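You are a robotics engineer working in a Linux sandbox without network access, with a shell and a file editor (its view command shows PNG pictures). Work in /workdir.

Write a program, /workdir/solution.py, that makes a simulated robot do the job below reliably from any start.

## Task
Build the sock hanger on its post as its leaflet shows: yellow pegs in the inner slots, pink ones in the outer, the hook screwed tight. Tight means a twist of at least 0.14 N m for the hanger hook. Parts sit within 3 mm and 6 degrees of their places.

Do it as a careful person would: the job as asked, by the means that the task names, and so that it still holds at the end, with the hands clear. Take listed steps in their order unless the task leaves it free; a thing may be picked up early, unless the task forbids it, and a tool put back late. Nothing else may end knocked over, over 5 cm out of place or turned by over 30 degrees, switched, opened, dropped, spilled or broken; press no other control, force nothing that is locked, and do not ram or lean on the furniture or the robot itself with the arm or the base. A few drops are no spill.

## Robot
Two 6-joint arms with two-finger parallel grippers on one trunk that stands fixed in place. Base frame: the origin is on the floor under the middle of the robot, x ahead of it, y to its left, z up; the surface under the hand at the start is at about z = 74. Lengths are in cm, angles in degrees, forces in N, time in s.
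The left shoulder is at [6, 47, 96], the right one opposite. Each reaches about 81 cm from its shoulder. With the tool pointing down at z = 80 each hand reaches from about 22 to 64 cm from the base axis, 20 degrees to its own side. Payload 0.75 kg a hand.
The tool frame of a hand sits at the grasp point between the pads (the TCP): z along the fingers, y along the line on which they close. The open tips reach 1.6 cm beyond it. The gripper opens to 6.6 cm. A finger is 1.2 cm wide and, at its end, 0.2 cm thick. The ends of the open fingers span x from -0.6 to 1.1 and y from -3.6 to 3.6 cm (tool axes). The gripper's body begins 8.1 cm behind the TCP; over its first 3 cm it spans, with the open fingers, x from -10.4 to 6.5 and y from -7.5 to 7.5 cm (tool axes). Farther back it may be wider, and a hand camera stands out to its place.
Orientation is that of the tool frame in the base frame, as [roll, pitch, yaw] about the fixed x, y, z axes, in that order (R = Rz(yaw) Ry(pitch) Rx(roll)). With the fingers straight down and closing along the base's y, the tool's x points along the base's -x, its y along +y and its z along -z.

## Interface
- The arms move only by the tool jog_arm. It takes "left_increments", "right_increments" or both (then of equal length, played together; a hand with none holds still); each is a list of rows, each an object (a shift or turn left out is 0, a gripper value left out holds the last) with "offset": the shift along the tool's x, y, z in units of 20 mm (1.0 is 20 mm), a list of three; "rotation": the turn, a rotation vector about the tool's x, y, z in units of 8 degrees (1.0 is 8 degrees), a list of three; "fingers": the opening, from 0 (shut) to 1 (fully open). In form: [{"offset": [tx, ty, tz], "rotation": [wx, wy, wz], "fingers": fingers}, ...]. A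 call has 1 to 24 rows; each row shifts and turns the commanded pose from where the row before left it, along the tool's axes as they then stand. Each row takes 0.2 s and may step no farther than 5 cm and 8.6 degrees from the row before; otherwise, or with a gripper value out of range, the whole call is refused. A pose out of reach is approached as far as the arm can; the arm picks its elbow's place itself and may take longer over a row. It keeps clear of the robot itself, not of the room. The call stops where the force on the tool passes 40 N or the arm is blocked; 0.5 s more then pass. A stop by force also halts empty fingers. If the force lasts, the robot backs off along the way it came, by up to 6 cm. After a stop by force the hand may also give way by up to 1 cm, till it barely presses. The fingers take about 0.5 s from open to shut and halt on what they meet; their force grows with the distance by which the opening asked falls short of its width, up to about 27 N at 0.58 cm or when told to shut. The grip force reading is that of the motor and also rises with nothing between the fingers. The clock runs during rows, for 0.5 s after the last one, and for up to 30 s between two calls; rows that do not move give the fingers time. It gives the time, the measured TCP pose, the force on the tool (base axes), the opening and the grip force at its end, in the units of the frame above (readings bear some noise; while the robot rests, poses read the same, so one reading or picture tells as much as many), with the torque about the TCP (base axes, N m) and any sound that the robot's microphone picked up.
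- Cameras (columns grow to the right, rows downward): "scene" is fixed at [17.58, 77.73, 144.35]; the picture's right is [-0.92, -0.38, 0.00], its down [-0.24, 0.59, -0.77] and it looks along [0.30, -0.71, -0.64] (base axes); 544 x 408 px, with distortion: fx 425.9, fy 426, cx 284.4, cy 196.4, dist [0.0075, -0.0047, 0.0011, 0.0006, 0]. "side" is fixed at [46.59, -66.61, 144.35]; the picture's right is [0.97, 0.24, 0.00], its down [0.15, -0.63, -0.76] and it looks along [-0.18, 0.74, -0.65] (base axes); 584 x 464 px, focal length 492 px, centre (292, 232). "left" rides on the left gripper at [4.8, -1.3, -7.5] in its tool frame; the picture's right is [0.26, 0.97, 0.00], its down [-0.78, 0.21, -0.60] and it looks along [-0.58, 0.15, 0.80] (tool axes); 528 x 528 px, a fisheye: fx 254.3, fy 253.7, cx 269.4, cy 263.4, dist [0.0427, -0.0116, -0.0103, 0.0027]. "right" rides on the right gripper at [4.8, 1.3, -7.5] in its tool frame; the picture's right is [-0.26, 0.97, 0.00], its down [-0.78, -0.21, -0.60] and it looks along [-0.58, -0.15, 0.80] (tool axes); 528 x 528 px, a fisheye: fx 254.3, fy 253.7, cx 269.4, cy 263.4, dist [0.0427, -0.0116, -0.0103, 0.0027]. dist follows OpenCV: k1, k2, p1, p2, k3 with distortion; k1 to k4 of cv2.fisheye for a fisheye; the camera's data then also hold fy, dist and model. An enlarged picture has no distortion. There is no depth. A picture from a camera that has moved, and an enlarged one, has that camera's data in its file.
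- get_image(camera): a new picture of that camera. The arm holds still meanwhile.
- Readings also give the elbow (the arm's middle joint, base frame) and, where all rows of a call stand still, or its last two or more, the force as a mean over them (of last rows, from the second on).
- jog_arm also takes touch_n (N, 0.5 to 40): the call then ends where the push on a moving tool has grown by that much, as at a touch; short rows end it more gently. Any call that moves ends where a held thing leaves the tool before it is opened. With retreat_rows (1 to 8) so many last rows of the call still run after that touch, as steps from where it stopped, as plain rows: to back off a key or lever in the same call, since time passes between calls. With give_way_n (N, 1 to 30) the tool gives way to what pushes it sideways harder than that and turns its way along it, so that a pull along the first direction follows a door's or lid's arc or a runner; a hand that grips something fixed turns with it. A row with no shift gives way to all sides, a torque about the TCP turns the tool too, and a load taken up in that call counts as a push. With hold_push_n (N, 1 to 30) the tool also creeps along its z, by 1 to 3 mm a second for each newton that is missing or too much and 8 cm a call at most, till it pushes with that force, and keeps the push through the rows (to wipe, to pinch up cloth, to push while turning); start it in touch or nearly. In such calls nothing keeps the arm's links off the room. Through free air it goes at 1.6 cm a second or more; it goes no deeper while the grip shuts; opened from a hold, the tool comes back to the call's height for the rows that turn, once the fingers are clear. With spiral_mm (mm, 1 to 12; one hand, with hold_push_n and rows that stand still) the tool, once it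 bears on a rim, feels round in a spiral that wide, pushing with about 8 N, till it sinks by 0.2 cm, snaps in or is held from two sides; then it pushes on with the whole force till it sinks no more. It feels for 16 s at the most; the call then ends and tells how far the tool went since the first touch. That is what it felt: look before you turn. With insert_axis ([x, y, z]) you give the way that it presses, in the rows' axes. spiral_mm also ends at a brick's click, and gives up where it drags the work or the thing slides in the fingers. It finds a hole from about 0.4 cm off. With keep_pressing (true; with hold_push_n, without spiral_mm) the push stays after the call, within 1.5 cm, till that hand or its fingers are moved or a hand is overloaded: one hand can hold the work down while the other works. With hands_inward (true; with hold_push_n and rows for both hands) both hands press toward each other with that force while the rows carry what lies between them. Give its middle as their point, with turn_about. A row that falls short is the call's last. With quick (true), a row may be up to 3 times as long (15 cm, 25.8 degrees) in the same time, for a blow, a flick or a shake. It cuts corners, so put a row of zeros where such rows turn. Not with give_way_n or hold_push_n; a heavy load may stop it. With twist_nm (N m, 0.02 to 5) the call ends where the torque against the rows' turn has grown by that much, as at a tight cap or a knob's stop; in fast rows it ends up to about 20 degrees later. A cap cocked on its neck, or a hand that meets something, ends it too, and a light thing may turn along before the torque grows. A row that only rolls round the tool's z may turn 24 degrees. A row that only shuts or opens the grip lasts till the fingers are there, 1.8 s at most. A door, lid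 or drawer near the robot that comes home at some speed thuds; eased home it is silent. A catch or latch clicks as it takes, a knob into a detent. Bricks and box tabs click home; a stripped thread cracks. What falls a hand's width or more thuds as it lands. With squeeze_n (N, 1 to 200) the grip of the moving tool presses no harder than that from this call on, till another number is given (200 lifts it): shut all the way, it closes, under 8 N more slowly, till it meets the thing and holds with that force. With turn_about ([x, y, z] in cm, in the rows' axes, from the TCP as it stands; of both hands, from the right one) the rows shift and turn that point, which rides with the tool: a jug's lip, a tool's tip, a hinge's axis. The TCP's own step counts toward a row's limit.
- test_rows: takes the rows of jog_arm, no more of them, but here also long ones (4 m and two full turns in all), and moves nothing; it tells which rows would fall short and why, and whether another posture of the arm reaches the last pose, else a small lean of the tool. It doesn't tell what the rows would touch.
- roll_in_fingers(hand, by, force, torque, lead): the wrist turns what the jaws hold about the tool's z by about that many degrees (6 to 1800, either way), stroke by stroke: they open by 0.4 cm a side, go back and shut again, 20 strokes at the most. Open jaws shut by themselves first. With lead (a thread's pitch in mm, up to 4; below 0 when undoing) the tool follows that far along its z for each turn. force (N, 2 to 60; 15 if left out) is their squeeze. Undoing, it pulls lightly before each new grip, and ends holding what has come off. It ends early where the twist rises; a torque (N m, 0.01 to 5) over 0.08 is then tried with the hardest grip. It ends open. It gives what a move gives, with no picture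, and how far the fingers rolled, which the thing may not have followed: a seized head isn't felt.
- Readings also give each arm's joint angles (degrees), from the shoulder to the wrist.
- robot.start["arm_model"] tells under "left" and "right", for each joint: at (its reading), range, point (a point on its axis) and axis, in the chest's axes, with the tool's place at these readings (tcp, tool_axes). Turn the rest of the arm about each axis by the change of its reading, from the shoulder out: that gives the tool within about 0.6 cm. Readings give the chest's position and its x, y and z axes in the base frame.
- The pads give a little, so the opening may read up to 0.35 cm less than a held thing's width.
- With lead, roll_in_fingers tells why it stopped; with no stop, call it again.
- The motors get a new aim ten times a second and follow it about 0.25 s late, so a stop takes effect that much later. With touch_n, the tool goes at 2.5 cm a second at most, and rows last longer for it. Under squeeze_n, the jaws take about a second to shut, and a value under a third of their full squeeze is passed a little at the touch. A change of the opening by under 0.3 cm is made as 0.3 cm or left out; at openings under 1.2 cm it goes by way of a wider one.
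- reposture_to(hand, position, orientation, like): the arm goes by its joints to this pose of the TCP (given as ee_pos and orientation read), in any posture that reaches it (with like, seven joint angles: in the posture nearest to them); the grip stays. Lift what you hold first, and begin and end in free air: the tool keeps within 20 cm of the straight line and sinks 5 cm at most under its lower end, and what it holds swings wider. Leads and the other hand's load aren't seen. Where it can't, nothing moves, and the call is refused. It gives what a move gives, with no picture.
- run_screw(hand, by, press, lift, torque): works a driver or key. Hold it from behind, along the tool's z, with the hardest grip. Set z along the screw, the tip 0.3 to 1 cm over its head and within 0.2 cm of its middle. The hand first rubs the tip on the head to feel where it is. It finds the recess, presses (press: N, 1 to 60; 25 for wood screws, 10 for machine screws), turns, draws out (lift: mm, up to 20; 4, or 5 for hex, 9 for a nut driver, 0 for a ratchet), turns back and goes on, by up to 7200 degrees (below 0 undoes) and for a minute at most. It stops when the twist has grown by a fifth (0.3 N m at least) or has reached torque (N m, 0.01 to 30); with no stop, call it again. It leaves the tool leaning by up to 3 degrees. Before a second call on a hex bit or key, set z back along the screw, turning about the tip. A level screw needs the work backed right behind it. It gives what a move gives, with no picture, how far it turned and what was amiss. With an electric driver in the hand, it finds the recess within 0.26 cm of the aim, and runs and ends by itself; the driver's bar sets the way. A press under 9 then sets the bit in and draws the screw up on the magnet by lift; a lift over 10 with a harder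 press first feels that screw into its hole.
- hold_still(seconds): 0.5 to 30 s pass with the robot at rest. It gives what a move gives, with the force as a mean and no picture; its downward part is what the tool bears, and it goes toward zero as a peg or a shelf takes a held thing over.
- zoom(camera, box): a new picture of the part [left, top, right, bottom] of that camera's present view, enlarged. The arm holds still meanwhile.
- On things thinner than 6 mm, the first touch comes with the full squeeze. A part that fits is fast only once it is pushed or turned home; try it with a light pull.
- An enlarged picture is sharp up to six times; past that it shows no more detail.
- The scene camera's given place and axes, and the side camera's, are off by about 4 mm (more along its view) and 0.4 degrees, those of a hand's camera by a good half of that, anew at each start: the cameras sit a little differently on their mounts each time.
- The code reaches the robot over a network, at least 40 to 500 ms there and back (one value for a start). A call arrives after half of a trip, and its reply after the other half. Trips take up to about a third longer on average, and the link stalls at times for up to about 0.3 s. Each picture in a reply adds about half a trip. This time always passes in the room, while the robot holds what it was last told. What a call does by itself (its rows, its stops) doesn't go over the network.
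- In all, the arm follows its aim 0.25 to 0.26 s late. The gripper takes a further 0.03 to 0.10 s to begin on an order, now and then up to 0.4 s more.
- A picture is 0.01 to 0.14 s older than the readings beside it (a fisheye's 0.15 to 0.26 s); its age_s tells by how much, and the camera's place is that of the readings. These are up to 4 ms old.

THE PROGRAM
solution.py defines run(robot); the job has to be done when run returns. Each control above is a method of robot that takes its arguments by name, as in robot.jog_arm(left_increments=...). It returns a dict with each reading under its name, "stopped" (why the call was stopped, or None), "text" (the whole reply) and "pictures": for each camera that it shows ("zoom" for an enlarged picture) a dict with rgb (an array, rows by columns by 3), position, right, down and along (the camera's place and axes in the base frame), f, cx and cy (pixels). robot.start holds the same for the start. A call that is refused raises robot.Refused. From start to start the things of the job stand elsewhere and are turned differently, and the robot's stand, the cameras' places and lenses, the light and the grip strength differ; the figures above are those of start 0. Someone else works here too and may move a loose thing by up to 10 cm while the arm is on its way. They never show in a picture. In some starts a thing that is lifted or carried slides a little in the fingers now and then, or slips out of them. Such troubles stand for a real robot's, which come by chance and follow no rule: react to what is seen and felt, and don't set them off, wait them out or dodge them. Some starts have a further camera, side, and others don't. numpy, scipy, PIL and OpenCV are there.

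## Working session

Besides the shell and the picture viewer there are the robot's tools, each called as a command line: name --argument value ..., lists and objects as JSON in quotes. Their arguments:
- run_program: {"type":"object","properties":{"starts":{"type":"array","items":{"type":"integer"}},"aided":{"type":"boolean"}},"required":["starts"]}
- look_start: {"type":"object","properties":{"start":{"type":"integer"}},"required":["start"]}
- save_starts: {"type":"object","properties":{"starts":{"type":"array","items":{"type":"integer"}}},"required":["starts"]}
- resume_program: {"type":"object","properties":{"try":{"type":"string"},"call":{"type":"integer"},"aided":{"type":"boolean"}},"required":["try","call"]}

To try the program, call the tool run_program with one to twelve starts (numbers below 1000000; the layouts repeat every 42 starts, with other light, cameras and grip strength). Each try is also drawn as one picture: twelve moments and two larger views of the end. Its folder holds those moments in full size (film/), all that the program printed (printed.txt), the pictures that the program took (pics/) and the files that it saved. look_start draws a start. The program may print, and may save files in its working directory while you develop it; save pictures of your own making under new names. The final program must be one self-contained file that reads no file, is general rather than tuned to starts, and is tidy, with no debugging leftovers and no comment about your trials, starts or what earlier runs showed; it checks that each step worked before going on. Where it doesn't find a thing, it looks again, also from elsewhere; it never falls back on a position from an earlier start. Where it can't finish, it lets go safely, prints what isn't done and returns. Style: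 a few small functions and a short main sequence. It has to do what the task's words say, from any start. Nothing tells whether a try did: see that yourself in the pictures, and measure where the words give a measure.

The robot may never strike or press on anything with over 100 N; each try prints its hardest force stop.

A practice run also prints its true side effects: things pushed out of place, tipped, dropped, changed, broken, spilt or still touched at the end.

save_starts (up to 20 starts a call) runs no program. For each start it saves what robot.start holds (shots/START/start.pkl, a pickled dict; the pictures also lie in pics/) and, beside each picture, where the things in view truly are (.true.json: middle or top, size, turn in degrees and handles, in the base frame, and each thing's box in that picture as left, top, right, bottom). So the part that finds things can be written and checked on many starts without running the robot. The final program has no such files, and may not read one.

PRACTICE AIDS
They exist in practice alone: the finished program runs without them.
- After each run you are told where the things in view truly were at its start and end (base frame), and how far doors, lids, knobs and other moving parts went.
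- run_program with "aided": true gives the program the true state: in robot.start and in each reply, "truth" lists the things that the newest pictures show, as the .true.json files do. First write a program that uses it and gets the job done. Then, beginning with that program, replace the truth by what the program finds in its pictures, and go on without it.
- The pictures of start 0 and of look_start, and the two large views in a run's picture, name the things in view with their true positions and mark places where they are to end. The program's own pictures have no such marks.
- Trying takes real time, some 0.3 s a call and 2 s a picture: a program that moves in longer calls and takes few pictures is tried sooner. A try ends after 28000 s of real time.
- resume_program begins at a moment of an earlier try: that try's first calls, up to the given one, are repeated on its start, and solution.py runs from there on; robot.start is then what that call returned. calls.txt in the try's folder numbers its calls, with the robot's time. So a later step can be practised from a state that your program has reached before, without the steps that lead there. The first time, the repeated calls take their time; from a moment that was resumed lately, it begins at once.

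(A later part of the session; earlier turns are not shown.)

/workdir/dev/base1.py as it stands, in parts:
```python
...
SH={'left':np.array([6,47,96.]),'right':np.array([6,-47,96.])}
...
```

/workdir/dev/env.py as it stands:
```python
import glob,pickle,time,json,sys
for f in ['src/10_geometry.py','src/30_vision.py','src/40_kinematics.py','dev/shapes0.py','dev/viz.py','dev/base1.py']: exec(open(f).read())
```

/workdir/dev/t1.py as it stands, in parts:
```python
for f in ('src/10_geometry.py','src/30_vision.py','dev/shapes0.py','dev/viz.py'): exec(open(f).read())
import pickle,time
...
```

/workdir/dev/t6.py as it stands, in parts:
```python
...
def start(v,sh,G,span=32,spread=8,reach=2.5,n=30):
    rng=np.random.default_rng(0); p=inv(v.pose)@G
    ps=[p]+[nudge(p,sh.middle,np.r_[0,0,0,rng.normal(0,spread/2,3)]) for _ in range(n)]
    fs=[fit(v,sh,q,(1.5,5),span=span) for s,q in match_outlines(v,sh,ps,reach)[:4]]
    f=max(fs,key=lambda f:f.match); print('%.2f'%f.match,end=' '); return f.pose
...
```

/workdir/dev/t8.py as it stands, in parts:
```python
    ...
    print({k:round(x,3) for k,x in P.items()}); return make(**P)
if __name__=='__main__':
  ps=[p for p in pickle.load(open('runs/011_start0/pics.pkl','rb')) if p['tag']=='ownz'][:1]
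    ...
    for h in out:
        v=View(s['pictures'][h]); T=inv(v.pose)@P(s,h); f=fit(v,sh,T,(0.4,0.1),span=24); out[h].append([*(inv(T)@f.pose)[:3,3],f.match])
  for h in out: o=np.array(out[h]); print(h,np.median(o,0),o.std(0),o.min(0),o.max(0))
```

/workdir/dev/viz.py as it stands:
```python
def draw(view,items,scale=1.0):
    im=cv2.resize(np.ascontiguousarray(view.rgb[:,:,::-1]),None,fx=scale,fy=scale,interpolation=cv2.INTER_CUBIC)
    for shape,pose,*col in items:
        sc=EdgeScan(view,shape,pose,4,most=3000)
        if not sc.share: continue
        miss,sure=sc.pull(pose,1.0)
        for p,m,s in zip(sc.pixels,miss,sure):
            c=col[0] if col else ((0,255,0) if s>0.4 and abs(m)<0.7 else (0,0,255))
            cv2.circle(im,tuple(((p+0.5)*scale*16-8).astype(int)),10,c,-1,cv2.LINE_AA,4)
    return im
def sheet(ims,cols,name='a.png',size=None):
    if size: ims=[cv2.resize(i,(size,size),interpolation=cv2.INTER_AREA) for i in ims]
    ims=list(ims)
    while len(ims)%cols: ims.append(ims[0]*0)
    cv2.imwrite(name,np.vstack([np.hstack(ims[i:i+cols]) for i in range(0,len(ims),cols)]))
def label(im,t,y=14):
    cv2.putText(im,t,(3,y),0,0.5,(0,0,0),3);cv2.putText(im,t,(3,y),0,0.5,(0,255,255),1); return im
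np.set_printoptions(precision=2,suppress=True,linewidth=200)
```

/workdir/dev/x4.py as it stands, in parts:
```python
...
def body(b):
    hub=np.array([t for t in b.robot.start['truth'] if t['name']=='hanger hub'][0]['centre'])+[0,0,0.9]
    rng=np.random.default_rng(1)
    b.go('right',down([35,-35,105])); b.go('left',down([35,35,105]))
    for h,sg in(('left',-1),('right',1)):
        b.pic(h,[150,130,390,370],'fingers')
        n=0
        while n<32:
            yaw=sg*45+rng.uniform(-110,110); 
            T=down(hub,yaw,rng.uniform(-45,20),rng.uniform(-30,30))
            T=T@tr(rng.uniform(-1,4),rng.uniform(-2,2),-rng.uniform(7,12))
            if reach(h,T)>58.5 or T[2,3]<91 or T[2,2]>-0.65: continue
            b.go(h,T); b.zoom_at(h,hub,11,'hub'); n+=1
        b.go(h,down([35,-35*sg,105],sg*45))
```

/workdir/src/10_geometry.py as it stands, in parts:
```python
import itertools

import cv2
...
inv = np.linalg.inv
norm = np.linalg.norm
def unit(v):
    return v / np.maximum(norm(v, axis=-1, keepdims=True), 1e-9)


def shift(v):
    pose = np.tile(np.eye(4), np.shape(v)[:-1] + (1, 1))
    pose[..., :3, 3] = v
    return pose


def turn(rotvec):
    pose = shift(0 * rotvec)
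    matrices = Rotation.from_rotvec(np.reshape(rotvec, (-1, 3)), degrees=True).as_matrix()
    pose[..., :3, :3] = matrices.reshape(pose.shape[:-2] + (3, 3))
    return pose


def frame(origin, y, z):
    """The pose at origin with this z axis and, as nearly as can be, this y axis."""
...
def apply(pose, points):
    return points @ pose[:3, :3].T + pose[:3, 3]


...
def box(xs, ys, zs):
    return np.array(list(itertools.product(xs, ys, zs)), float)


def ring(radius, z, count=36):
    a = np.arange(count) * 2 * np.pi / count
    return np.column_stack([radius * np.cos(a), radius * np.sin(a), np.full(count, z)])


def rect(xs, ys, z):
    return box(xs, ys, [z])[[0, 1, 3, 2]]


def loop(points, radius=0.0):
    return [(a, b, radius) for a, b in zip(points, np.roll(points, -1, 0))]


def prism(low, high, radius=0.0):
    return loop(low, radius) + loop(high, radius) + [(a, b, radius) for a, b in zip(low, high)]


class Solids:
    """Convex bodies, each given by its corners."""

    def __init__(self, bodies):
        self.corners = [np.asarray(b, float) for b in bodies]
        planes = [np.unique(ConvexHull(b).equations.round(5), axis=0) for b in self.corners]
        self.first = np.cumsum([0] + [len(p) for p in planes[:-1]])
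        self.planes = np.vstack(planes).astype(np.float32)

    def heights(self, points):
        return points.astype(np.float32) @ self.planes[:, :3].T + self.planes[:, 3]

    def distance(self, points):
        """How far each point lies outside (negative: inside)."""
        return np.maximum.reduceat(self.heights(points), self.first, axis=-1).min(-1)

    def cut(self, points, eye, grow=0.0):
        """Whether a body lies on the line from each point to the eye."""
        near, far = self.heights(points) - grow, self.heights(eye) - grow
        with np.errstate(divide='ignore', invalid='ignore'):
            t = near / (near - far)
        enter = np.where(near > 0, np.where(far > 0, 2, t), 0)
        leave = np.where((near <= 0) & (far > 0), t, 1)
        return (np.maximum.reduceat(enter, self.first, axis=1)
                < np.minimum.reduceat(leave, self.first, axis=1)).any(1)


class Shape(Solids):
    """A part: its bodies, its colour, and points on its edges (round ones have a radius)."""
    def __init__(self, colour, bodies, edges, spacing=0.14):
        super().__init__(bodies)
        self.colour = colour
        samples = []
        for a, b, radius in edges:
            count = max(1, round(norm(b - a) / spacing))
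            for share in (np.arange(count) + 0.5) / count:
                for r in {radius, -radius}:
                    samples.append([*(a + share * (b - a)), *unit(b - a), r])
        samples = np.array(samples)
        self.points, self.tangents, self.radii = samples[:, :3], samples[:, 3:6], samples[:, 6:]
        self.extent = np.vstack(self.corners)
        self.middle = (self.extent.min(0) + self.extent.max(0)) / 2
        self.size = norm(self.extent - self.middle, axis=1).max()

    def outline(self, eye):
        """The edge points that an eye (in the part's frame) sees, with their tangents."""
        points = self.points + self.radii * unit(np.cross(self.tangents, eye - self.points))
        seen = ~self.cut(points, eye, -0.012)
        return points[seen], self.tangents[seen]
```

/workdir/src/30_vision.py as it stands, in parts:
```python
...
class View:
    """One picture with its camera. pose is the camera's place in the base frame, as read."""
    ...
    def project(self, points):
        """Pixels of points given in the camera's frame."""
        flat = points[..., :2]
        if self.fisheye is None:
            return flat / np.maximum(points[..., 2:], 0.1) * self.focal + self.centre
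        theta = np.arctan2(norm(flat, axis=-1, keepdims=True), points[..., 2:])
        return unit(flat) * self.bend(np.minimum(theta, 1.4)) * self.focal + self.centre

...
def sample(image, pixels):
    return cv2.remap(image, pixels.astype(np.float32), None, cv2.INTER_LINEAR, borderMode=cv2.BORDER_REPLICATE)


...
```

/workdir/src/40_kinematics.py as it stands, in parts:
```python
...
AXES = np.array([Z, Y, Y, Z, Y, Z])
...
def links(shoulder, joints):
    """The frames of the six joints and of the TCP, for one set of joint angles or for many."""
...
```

View /workdir/a.png

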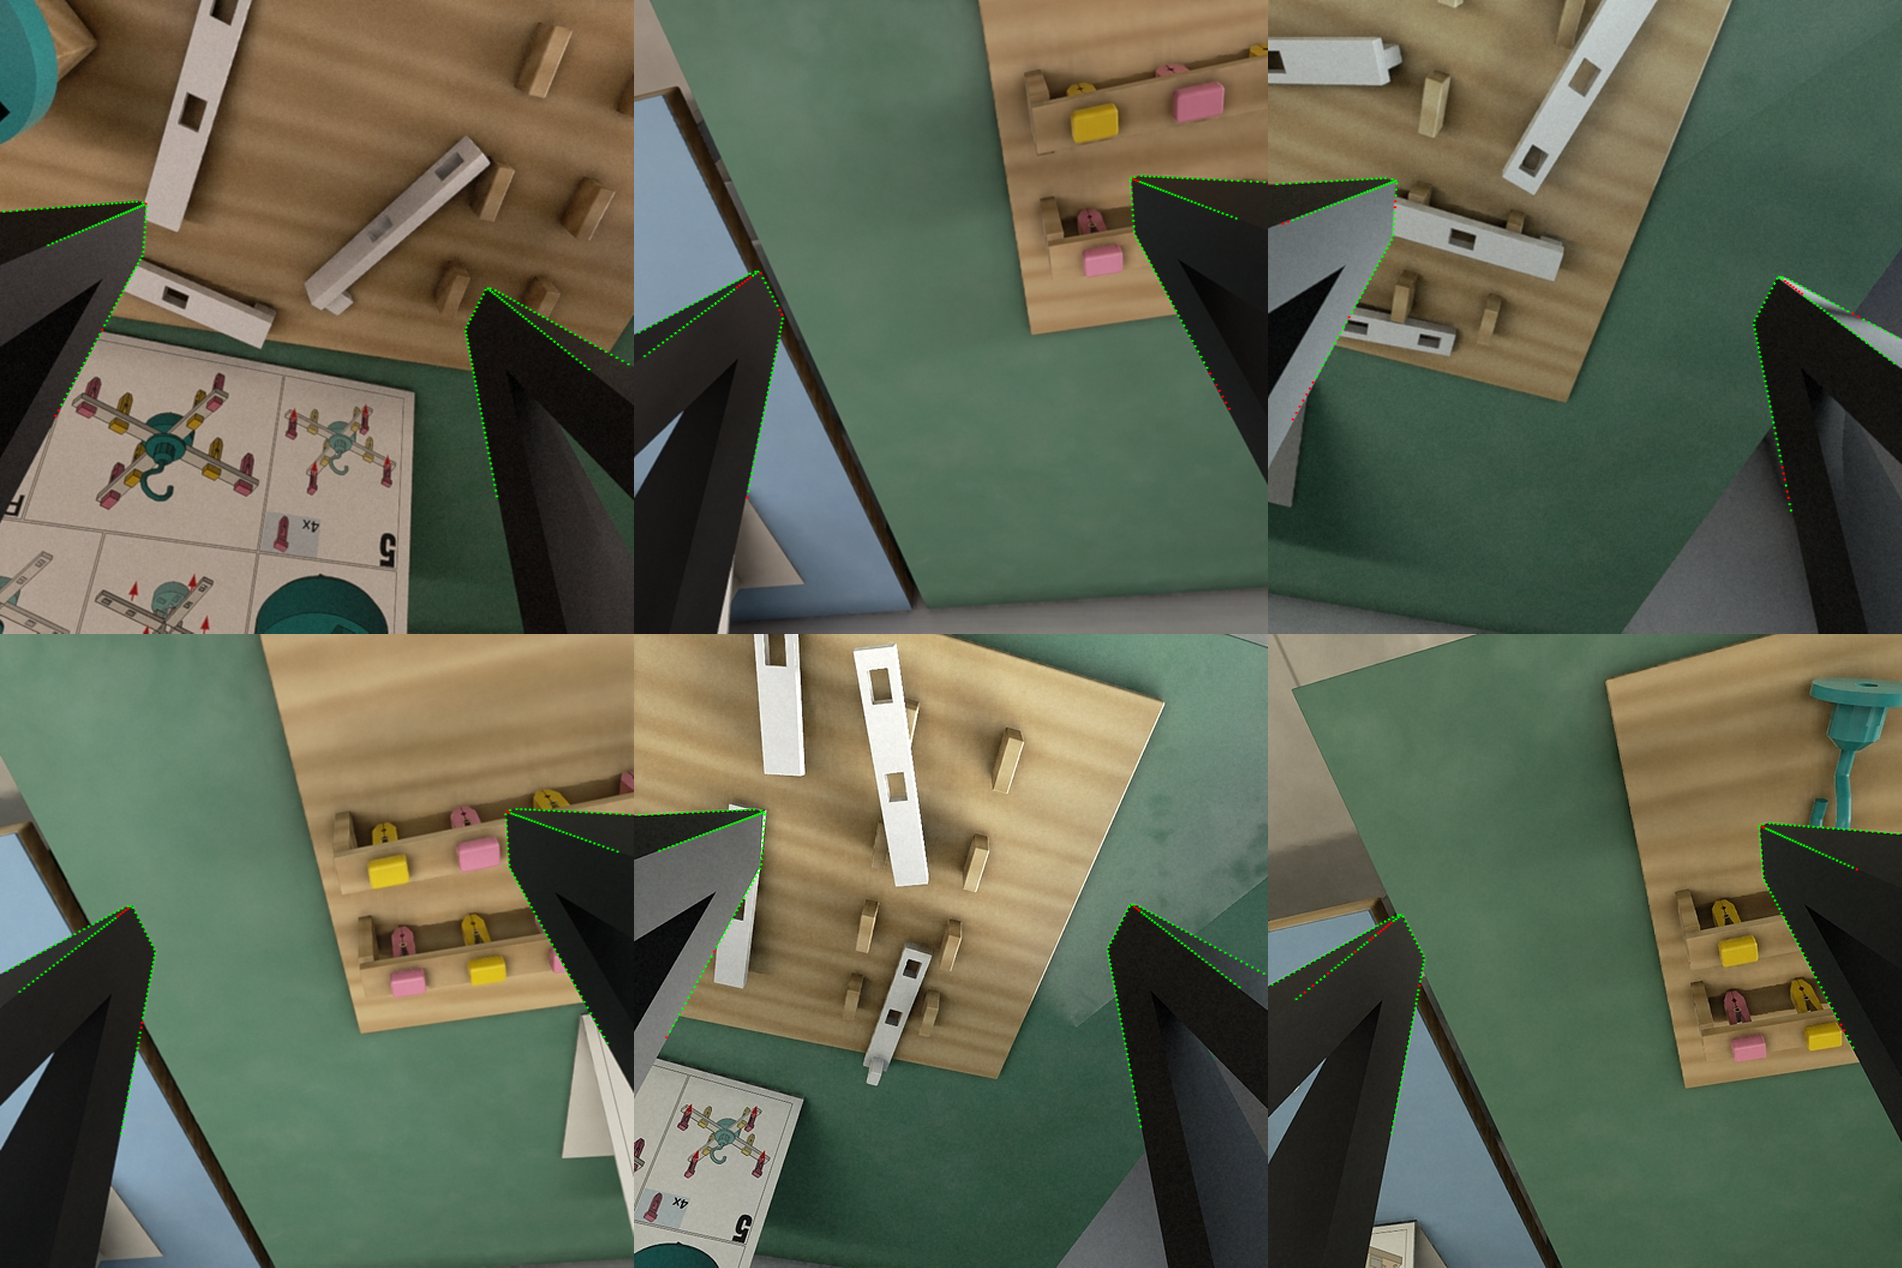

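```bash
cd /workdir && cat > dev/t9.py <<'E'
exec(open('dev/env.py').read())
for st in (0,3,11):
    log=[l for l in pickle.load(open(f'runs/010_start{st}/log.pkl','rb')) if l['hand']=='left']
    rows=[]
    for a,b in zip(log,log[1:]):
        fr=links(SH['left'],b['q']); com=fr[-1][:3,3]-10*fr[-1][:3,2]
        tau=np.array([np.cross(com-f[:3,3],-Z)@(f[:3,:3]@ax) for f,ax in zip(fr,AXES)])
        rows.append((b['tag'],b['aim']-b['q'],b['q']-a['q'],tau))
    for tag in('slow','big'):
        print('start',st,tag)
        for j in range(6):
            R=[(r[1][j],np.sign(r[2][j]),r[3][j]) for r in rows if r[0]==tag and abs(r[2][j])>0.5]; R=np.array(R)
            A=np.column_stack([np.ones(len(R)),R[:,1],R[:,2]/10,R[:,1]*abs(R[:,2])/10]) if j in(1,2,3,4) else np.column_stack([np.ones(len(R)),R[:,1]])
            x=np.linalg.lstsq(A,R[:,0],rcond=None)[0]; print('   j',j,len(R),'coef',x,'res %.2f'%np.std(R[:,0]-A@x),'means %.2f %.2f'%(R[R[:,1]>0,0].mean(),R[R[:,1]<0,0].mean()),'tau',R[:,2].min().round(),R[:,2].max().round())
E
python dev/t9.py
```

```text
start 0 slow
   j 0 60 coef [-0.12  0.11] res 0.23 means -0.01 -0.24 tau 0.0 0.0
   j 1 59 coef [ 0.93  0.22 -0.27  0.11] res 0.23 means 0.49 -0.89 tau 27.0 55.0
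   j 2 59 coef [ 0.82 -0.25 -0.3   0.19] res 0.37 means 0.24 -0.46 tau 26.0 36.0
   j 3 60 coef [ 0.44  0.2  -0.09  0.04] res 0.31 means 0.67 0.24 tau -7.0 6.0
   j 4 60 coef [-0.04  0.21 -0.18  0.06] res 0.24 means 0.16 -0.29 tau -4.0 6.0
   j 5 60 coef [-0.19  0.13] res 0.26 means -0.06 -0.31 tau -0.0 0.0
start 0 big
   j 0 30 coef [-0.06 -0.03] res 0.24 means -0.09 -0.04 tau 0.0 0.0
   j 1 30 coef [ 0.65  0.47 -0.18  0.05] res 0.24 means 0.51 -0.69 tau 28.0 54.0
   j 2 30 coef [-0.99  1.45  0.27 -0.35] res 0.39 means 0.20 -0.54 tau 27.0 36.0
   j 3 30 coef [ 0.35  0.11 -0.38  0.17] res 0.29 means 0.66 0.18 tau -7.0 6.0
   j 4 30 coef [ 0.12  0.16 -0.61  0.17] res 0.28 means 0.26 -0.19 tau -3.0 6.0
   j 5 30 coef [-0.18  0.3 ] res 0.27 means 0.12 -0.48 tau -0.0 0.0
start 3 slow
   j 0 60 coef [-0.07  0.05] res 0.27 means -0.02 -0.12 tau 0.0 0.0
   j 1 58 coef [ 1.58  0.05 -0.39  0.16] res 0.33 means 0.63 -0.76 tau 27.0 55.0
   j 2 60 coef [ 1.   -0.31 -0.37  0.22] res 0.64 means 0.24 -0.53 tau 26.0 36.0
   j 3 60 coef [ 0.34  0.21 -0.05  0.08] res 0.37 means 0.59 0.12 tau -7.0 6.0
   j 4 60 coef [ 0.04  0.33 -0.22 -0.21] res 0.37 means 0.29 -0.27 tau -4.0 6.0
   j 5 60 coef [-0.1  0.2] res 0.39 means 0.10 -0.30 tau -0.0 0.0
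start 3 big
   j 0 30 coef [-0.06 -0.03] res 0.28 means -0.09 -0.03 tau 0.0 0.0
   j 1 30 coef [ 1.48  0.33 -0.35  0.11] res 0.25 means 0.71 -0.60 tau 27.0 54.0
   j 2 30 coef [-1.18  1.37  0.29 -0.29] res 0.45 means 0.19 -0.74 tau 27.0 36.0
   j 3 30 coef [ 0.34  0.21 -0.12  0.05] res 0.30 means 0.61 0.12 tau -7.0 6.0
   j 4 30 coef [ 0.14  0.23 -0.66 -0.25] res 0.33 means 0.27 -0.16 tau -3.0 6.0
   j 5 30 coef [-0.1  0.2] res 0.25 means 0.10 -0.30 tau -0.0 0.0
start 11 slow
   j 0 60 coef [-0.05  0.1 ] res 0.22 means 0.06 -0.15 tau 0.0 0.0
   j 1 60 coef [ 1.18  0.05 -0.3   0.16] res 0.26 means 0.59 -0.82 tau 27.0 55.0
   j 2 60 coef [ 1.4   0.4  -0.49 -0.02] res 0.40 means 0.21 -0.46 tau 26.0 36.0
   j 3 60 coef [ 0.3   0.16 -0.05  0.16] res 0.33 means 0.53 0.09 tau -7.0 6.0
   j 4 60 coef [-0.09  0.31  0.03 -0.16] res 0.29 means 0.19 -0.37 tau -4.0 6.0
   j 5 60 coef [-0.11  0.2 ] res 0.28 means 0.09 -0.31 tau -0.0 0.0
start 11 big
   j 0 30 coef [-0.04  0.03] res 0.28 means -0.02 -0.07 tau 0.0 0.0
   j 1 30 coef [ 1.   -0.11 -0.25  0.2 ] res 0.24 means 0.63 -0.61 tau 28.0 54.0
   j 2 30 coef [-0.52  0.05  0.11  0.15] res 0.43 means 0.36 -0.69 tau 26.0 36.0
   j 3 30 coef [ 0.29  0.27 -0.37 -0.3 ] res 0.36 means 0.58 0.09 tau -7.0 6.0
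   j 4 30 coef [-0.06  0.23 -0.03  0.08] res 0.28 means 0.18 -0.32 tau -3.0 6.0
   j 5 30 coef [-0.13  0.25] res 0.30 means 0.12 -0.38 tau -0.0 0.0
```

```bash
cd /workdir && cat > dev/t10.py <<'E'
exec(open('dev/env.py').read())
g=lambda im:(255*(im/255.)**0.5).astype(np.uint8)
def top(v,z,xs,ys,s):
    y,x=np.meshgrid(np.arange(ys[1],ys[0],-1/s),np.arange(xs[1],xs[0],-1/s))
    im=g(np.ascontiguousarray(sample(v.rgb,v.project(apply(inv(v.pose),np.dstack([x,y,0*x+z]))))[:,:,::-1]))
    st=10 if s<12 else 5
    for k in range(ys[0],ys[1],st):
        c=min(int((ys[1]-k)*s),im.shape[1]-1); im[:,c]=im[:,c]*0.6+np.array([0,0,255])*0.4; cv2.putText(im,str(k),(c+2,12),0,0.4,(0,255,255),1)
    for k in range(xs[0],xs[1],st):
        c=min(int((xs[1]-k)*s),im.shape[0]-1); im[c]=im[c]*0.6+np.array([0,0,255])*0.4; cv2.putText(im,str(k),(2,c+12),0,0.4,(0,255,255),1)
    return im
if __name__=='__main__':
  ims=[]
  for st,cam,z in((34,'side',83.3),(34,'scene',83.3),(41,'scene',83.3),(8,'side',83.3),(8,'scene',83.3),(8,'scene',74)):
    s=pickle.load(open(f'shots/{st}/start.pkl','rb')); ims.append(top(View(s['pictures'][cam]),z,(-20,100),(-80,80),4))
  sheet(ims,3)
  seen=set()
  for st in range(42):
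    for f in glob.glob(f'shots/{st}/pics/*.true.json'):
        th=json.load(open(f))['things']; hub=[t for t in th if t['name']=='hanger hub']
        for t in th:
            if 'leaflet' in t['name'] and hub and st not in seen: seen.add(st); print(st,np.array(t['centre'])-hub[0]['centre'],t['size'],t['yaw'],t['tilt'],end=' | ')
E
python dev/t10.py
```

```text
5 [28.1  1.4  3.9] [42.0, 19.3, 26.5] -91.0 0 | 23 [28.7  1.7  3.9] [42.0, 19.3, 26.5] -91.0 0 | 28 [28.6  1.3  3.9] [42.0, 19.3, 26.5] -89.0 0 | 34 [32.1 -1.5  3.9] [42.0, 19.3, 26.5] -101.0 0 | 
```

View /workdir/a.png

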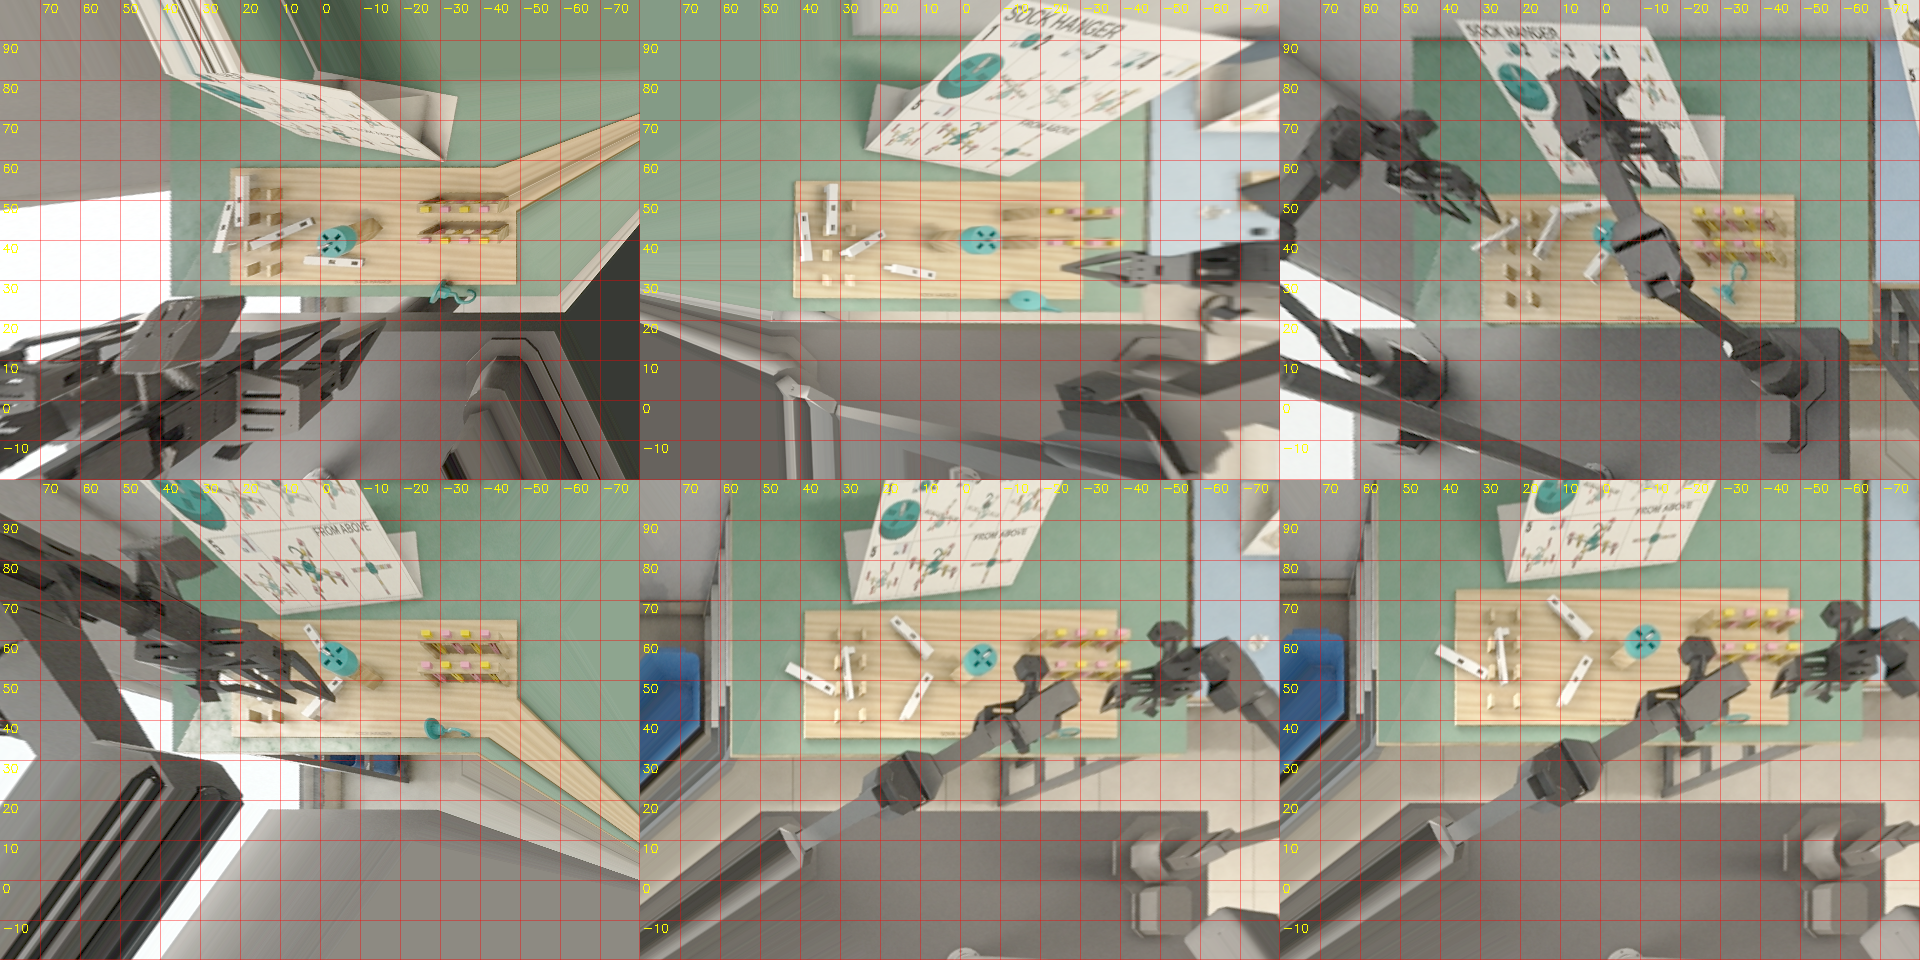

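```bash
cd /workdir && python - <<'E'
s=open('src/10_geometry.py').read()
s=s.replace("import itertools\n","import functools\nimport itertools\n")
s=s.replace('''def rect(xs, ys, z):''','''def cylinder(radius, low, high, count=24):
    return np.vstack([ring(radius, low, count), ring(radius, high, count)])


def rect(xs, ys, z):''')
old=s[s.index("class Solids:"):s.index("    def heights")]
s=s.replace(old,'''class Solids:
    """Convex bodies, each given by its corners. rim holds points along their edges, about grain apart."""

    def __init__(self, bodies, grain=0.5):
        self.corners = [np.asarray(b, float) for b in bodies]
        hulls = [ConvexHull(b) for b in self.corners]
        planes = [np.unique(hull.equations.round(5), axis=0) for hull in hulls]
        self.first = np.cumsum([0] + [len(p) for p in planes[:-1]])
        self.planes = np.vstack(planes).astype(np.float32)
        self.extent = np.vstack(self.corners)
        self.low, self.high = self.extent.min(0), self.extent.max(0)
        self.middle = (self.low + self.high) / 2
        self.size = norm(self.extent - self.middle, axis=1).max()
        lines = [np.linspace(a, b, 2 + int(norm(b - a) / grain))
                 for hull in hulls for face in hull.simplices for a, b, _ in loop(hull.points[face])]
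        points = np.vstack([self.extent] + lines)
        self.rim = points[np.unique((points / grain).round(), axis=0, return_index=True)[1]]

''')
s=s.replace('''        return np.maximum.reduceat(self.heights(points), self.first, axis=-1).min(-1)
''','''        return np.maximum.reduceat(self.heights(points), self.first, axis=-1).min(-1)

    def nearest(self, points, most):
        """The least distance of these points, or most if that is less."""
        points = points[((points > self.low - most) & (points < self.high + most)).all(1)]
        return min(most, self.distance(points).min()) if len(points) else most
''')
s=s.replace('''        self.extent = np.vstack(self.corners)
        self.middle = (self.extent.min(0) + self.extent.max(0)) / 2
        self.size = norm(self.extent - self.middle, axis=1).max()

    def outline''','''
    def outline''')
s+='''

def clearance(bodies, obstacles, most):
    """The least distance between two lists of (solids, pose), or most if that is less."""
    for other, place in obstacles:
        back = inv(place)
        for solids, pose in bodies:
            pose = back @ pose
            middle = apply(pose, solids.middle)
            if norm(middle - np.clip(middle, other.low, other.high)) < solids.size + most:
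                most = solids.nearest(apply(inv(pose), other.rim), other.nearest(apply(pose, solids.rim), most))
                if most <= 0:
                    return most
    return most
'''
open('src/10_geometry.py','w').write(s)
E
cat > src/20_parts.py <<'E'
# ---------------------------------------------------------------- the parts, the board and the gripper

SLOTS = {'yellow': 7.8, 'pink': 13.2}  # the slots' distances from the hub's axis
ARM_TOP = 1.0
TIP = np.array([0.33, 0, 1.6])  # between the fingers' ends, in the tool frame
WIDE_OPEN = 6.6


def hub_shape():
    """Origin: the middle of the top face. The sockets lie on the x and y axes."""
    edges = loop(ring(3.6, 0, 72)) + loop(ring(3.6, -2.2, 72)) + [(-2.2 * Z, 0 * Z, 3.6), (Z, 2.7 * Z, 0.4)]
    for k in range(4):
        edges += loop(apply(turn(90 * k * Z), rect((1.27, 2.93), (-0.53, 0.53), 0)))
    return Shape('teal', [cylinder(3.6, -2.2, 0), cylinder(0.4, 0, 2.9, 12)], edges)


def arm_shape():
    """In the hub's frame, as it sits in the socket on the x axis."""
    (a0, a1), (b0, b1) = [(r - 0.83, r + 0.83) for r in SLOTS.values()]
    length, width, slot, height = (1.3, 15.0), (-1.1, 1.1), (-0.57, 0.57), (0, ARM_TOP)
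    tenon = ((1.3, 2.9), (-0.5, 0.5), (-2.0, 0))
    bodies = [box(length, ys, height) for ys in ((-1.1, -0.57), (0.57, 1.1))] + [box(*tenon[:2], (-2.0, ARM_TOP))]
    bodies += [box(xs, width, height) for xs in ((1.3, a0), (a1, b0), (b1, 15.0))]
    edges = []
    for xs, ys, zs in ((length, width, height), tenon, ((a0, a1), slot, height), ((b0, b1), slot, height)):
        edges += prism(rect(xs, ys, zs[0]), rect(xs, ys, zs[1]))
    return Shape('white', bodies, edges)


def peg_shape(colour):
    """Origin: under the middle of the head."""
    core, bevel = ((-0.95, 0.95), (-0.53, 0.53), (0.15, 1.05)), 0.15
    outward = unit(np.array([v for v in itertools.product((-1.0, 0, 1), repeat=3) if any(v)]))
    head = (box(*core)[:, None] + bevel * outward).reshape(-1, 3)
    neck, knee, tip = [rect((-x, x), (-0.5, 0.5), z) for x, z in ((0.75, 0), (0.75, -4.8), (0.33, -5.8))]
    edges = prism(*[rect(*core[:2], z) for z in core[2]], bevel) + loop(neck) + loop(tip)
    edges += [(a, b, 0) for a, b in zip([*neck, *knee], [*knee, *tip])]
    return Shape(colour, [head, np.vstack([neck, knee, tip])], edges, 0.1)


def hook_shape():
    """Origin: under the middle of the disc. The wire lies in the x-z plane."""
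    sweep = np.radians(np.linspace(235, -20, 9))
    wire = np.vstack([3.25 * Z, 4.8 * Z, 7.62 * Z + 2.2 * np.column_stack([np.cos(sweep), 0 * sweep, np.sin(sweep)])])
    foot, shoulder, neck = [ring(radius, z, 12) for radius, z in ((1.4, 0.6), (1.4, 2.55), (0.5, 3.25))]
    bodies = [cylinder(2.8, 0, 0.6), np.vstack([foot, shoulder, neck])]
    edges = loop(ring(2.8, 0, 48)) + loop(ring(2.8, 0.6, 48)) + loop(foot) + loop(neck)
    edges += [(0 * Z, 0.6 * Z, 2.8), (0.6 * Z, 2.55 * Z, 1.38)] + [(a, b, 0) for a, b in zip(shoulder, neck)]
    for a, b in zip(wire, wire[1:]):
        bodies.append(apply(frame(a, Y, b - a), cylinder(0.38, 0, norm(b - a), 8)))
        edges.append((a, b, 0.38))
    return Shape('teal', bodies, edges)


HUB, ARM, HOOK = hub_shape(), arm_shape(), hook_shape()
PEGS = {colour: peg_shape(colour) for colour in SLOTS}

# The board's frame: its origin is the hub's, x points away from the robot and y along the board.
BOARD_TOP, TABLE_TOP, RACK_TOP = -9.1, -10.0, -2.7
BOARD_X, BOARD_Y, RACK_X = (-16.3, 17.3), (-41, 41), (-0.5, 7.5)
GROUND = Solids([box((-60, 60), (-80, 80), (TABLE_TOP - 9, TABLE_TOP)),
                 box(BOARD_X, BOARD_Y, (TABLE_TOP - 9, BOARD_TOP))], 200)
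POST = Solids([apply(turn(45 * Z), box((-2.3, 2.3), (-2.3, 2.3), (BOARD_TOP, -2.2)))], 0.8)
RACKS = Solids([box((x - 1.25, x + 1.25), (-39, -18), (RACK_TOP - 1, RACK_TOP)) for x in RACK_X]
               + [box((x - 1.25, x + 1.25), ys, (BOARD_TOP, RACK_TOP)) for x in RACK_X
                  for ys in ((-39.3, -38.3), (-18.7, -17.7))], 0.8)
RESTS = Solids([box((x - 1.6, x + 1.6), (y - 0.4, y + 0.4), (BOARD_TOP, BOARD_TOP + 2.4))
                for x in (-11, -4, 3, 10) for y in (26, 33)], 0.8)
LEAFLET = Solids([np.vstack([box((17.8, 42), (-27, 28), [TABLE_TOP]), box((37, 42), (-27, 28), [17])])], 3)
STAND = Solids([box((-40, 18), (-65, 65), (0, 84))], 200)  # what the robot stands on, in the base frame


def blade(opening, side):
    """A finger's end and its section 4.7 cm farther back."""
    sections = (((-0.17, 0.84), (0, 0.146), 1.6), ((-2.02, 1.71), (0.55, 2.45), -3.1))
    return [(rect(*section) + opening / 2 * Y) * [1, side, 1] for section in sections]


@functools.cache
def fingers(opening):
    bodies, edges = [], []
    for side in (-1, 1):
        tip, middle = blade(opening, side)
        ys = side * (opening / 2 + np.array([0.7, 2.85]))
        knuckle = np.vstack([middle, box((-2.8, 2.9), ys, (-4.1, -5.3)), box((-2.1, 2.1), ys, [-7.7])])
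        bodies += [np.vstack([tip, middle]), knuckle]
        edges += loop(tip) + [(a, a + 0.7 * (b - a), 0) for a, b in zip(tip, middle)]
    return Shape('grey', bodies, edges, 0.1)


RAIL = Solids([box((-2.2, 2.2), (-7.6, 7.6), (-10.3, -7.7))], 1.0)
HOUSING = Solids([box((2, 6.7), (-2.4, 2.4), (-10.3, -7.0)), box((-4.2, 2.5), (-2.5, 2.5), (-14, -8.3)),
                  box((-10.5, -4), (-2.8, 2.8), (-14.6, -10)), cylinder(4.2, -24, -14, 8)], 1.0)
LIMBS = Solids([box((-3, 9), (-5, 5), (0, 33))], 3), Solids([cylinder(3.8, -3, 30, 8)], 3)
E
cat > dev/env.py <<'E'
import glob,pickle,time,json,sys
for f in sorted(glob.glob('src/*.py'))+['dev/viz.py']: exec(compile(open(f).read(),f,'exec'))
def P(r,h):
    T=shift(r[h+'_ee_pos']); T[:3,:3]=Rotation.from_euler('xyz',r[h+'_orientation'],degrees=True).as_matrix(); return T
E
python - <<'E'
import time; t=time.time()
exec(open('dev/env.py').read()); print(time.time()-t)
for n in 'HUB ARM HOOK GROUND POST RACKS RESTS LEAFLET STAND RAIL HOUSING'.split(): s=eval(n); print(n,len(s.rim),len(s.planes))
t=time.time(); f=fingers(3.0); print(time.time()-t,len(f.rim),len(f.planes),len(PEGS['pink'].rim),len(PEGS['pink'].planes))
E
```

```text
0.568824052810669
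HUB 461 40
ARM 364 36
HOOK 524 152
GROUND 1 12
POST 102 6
RACKS 588 36
RESTS 266 48
LEAFLET 201 6
STAND 1 6
RAIL 126 6
HOUSING 451 28
0.0108795166015625 534 42 151 86
```

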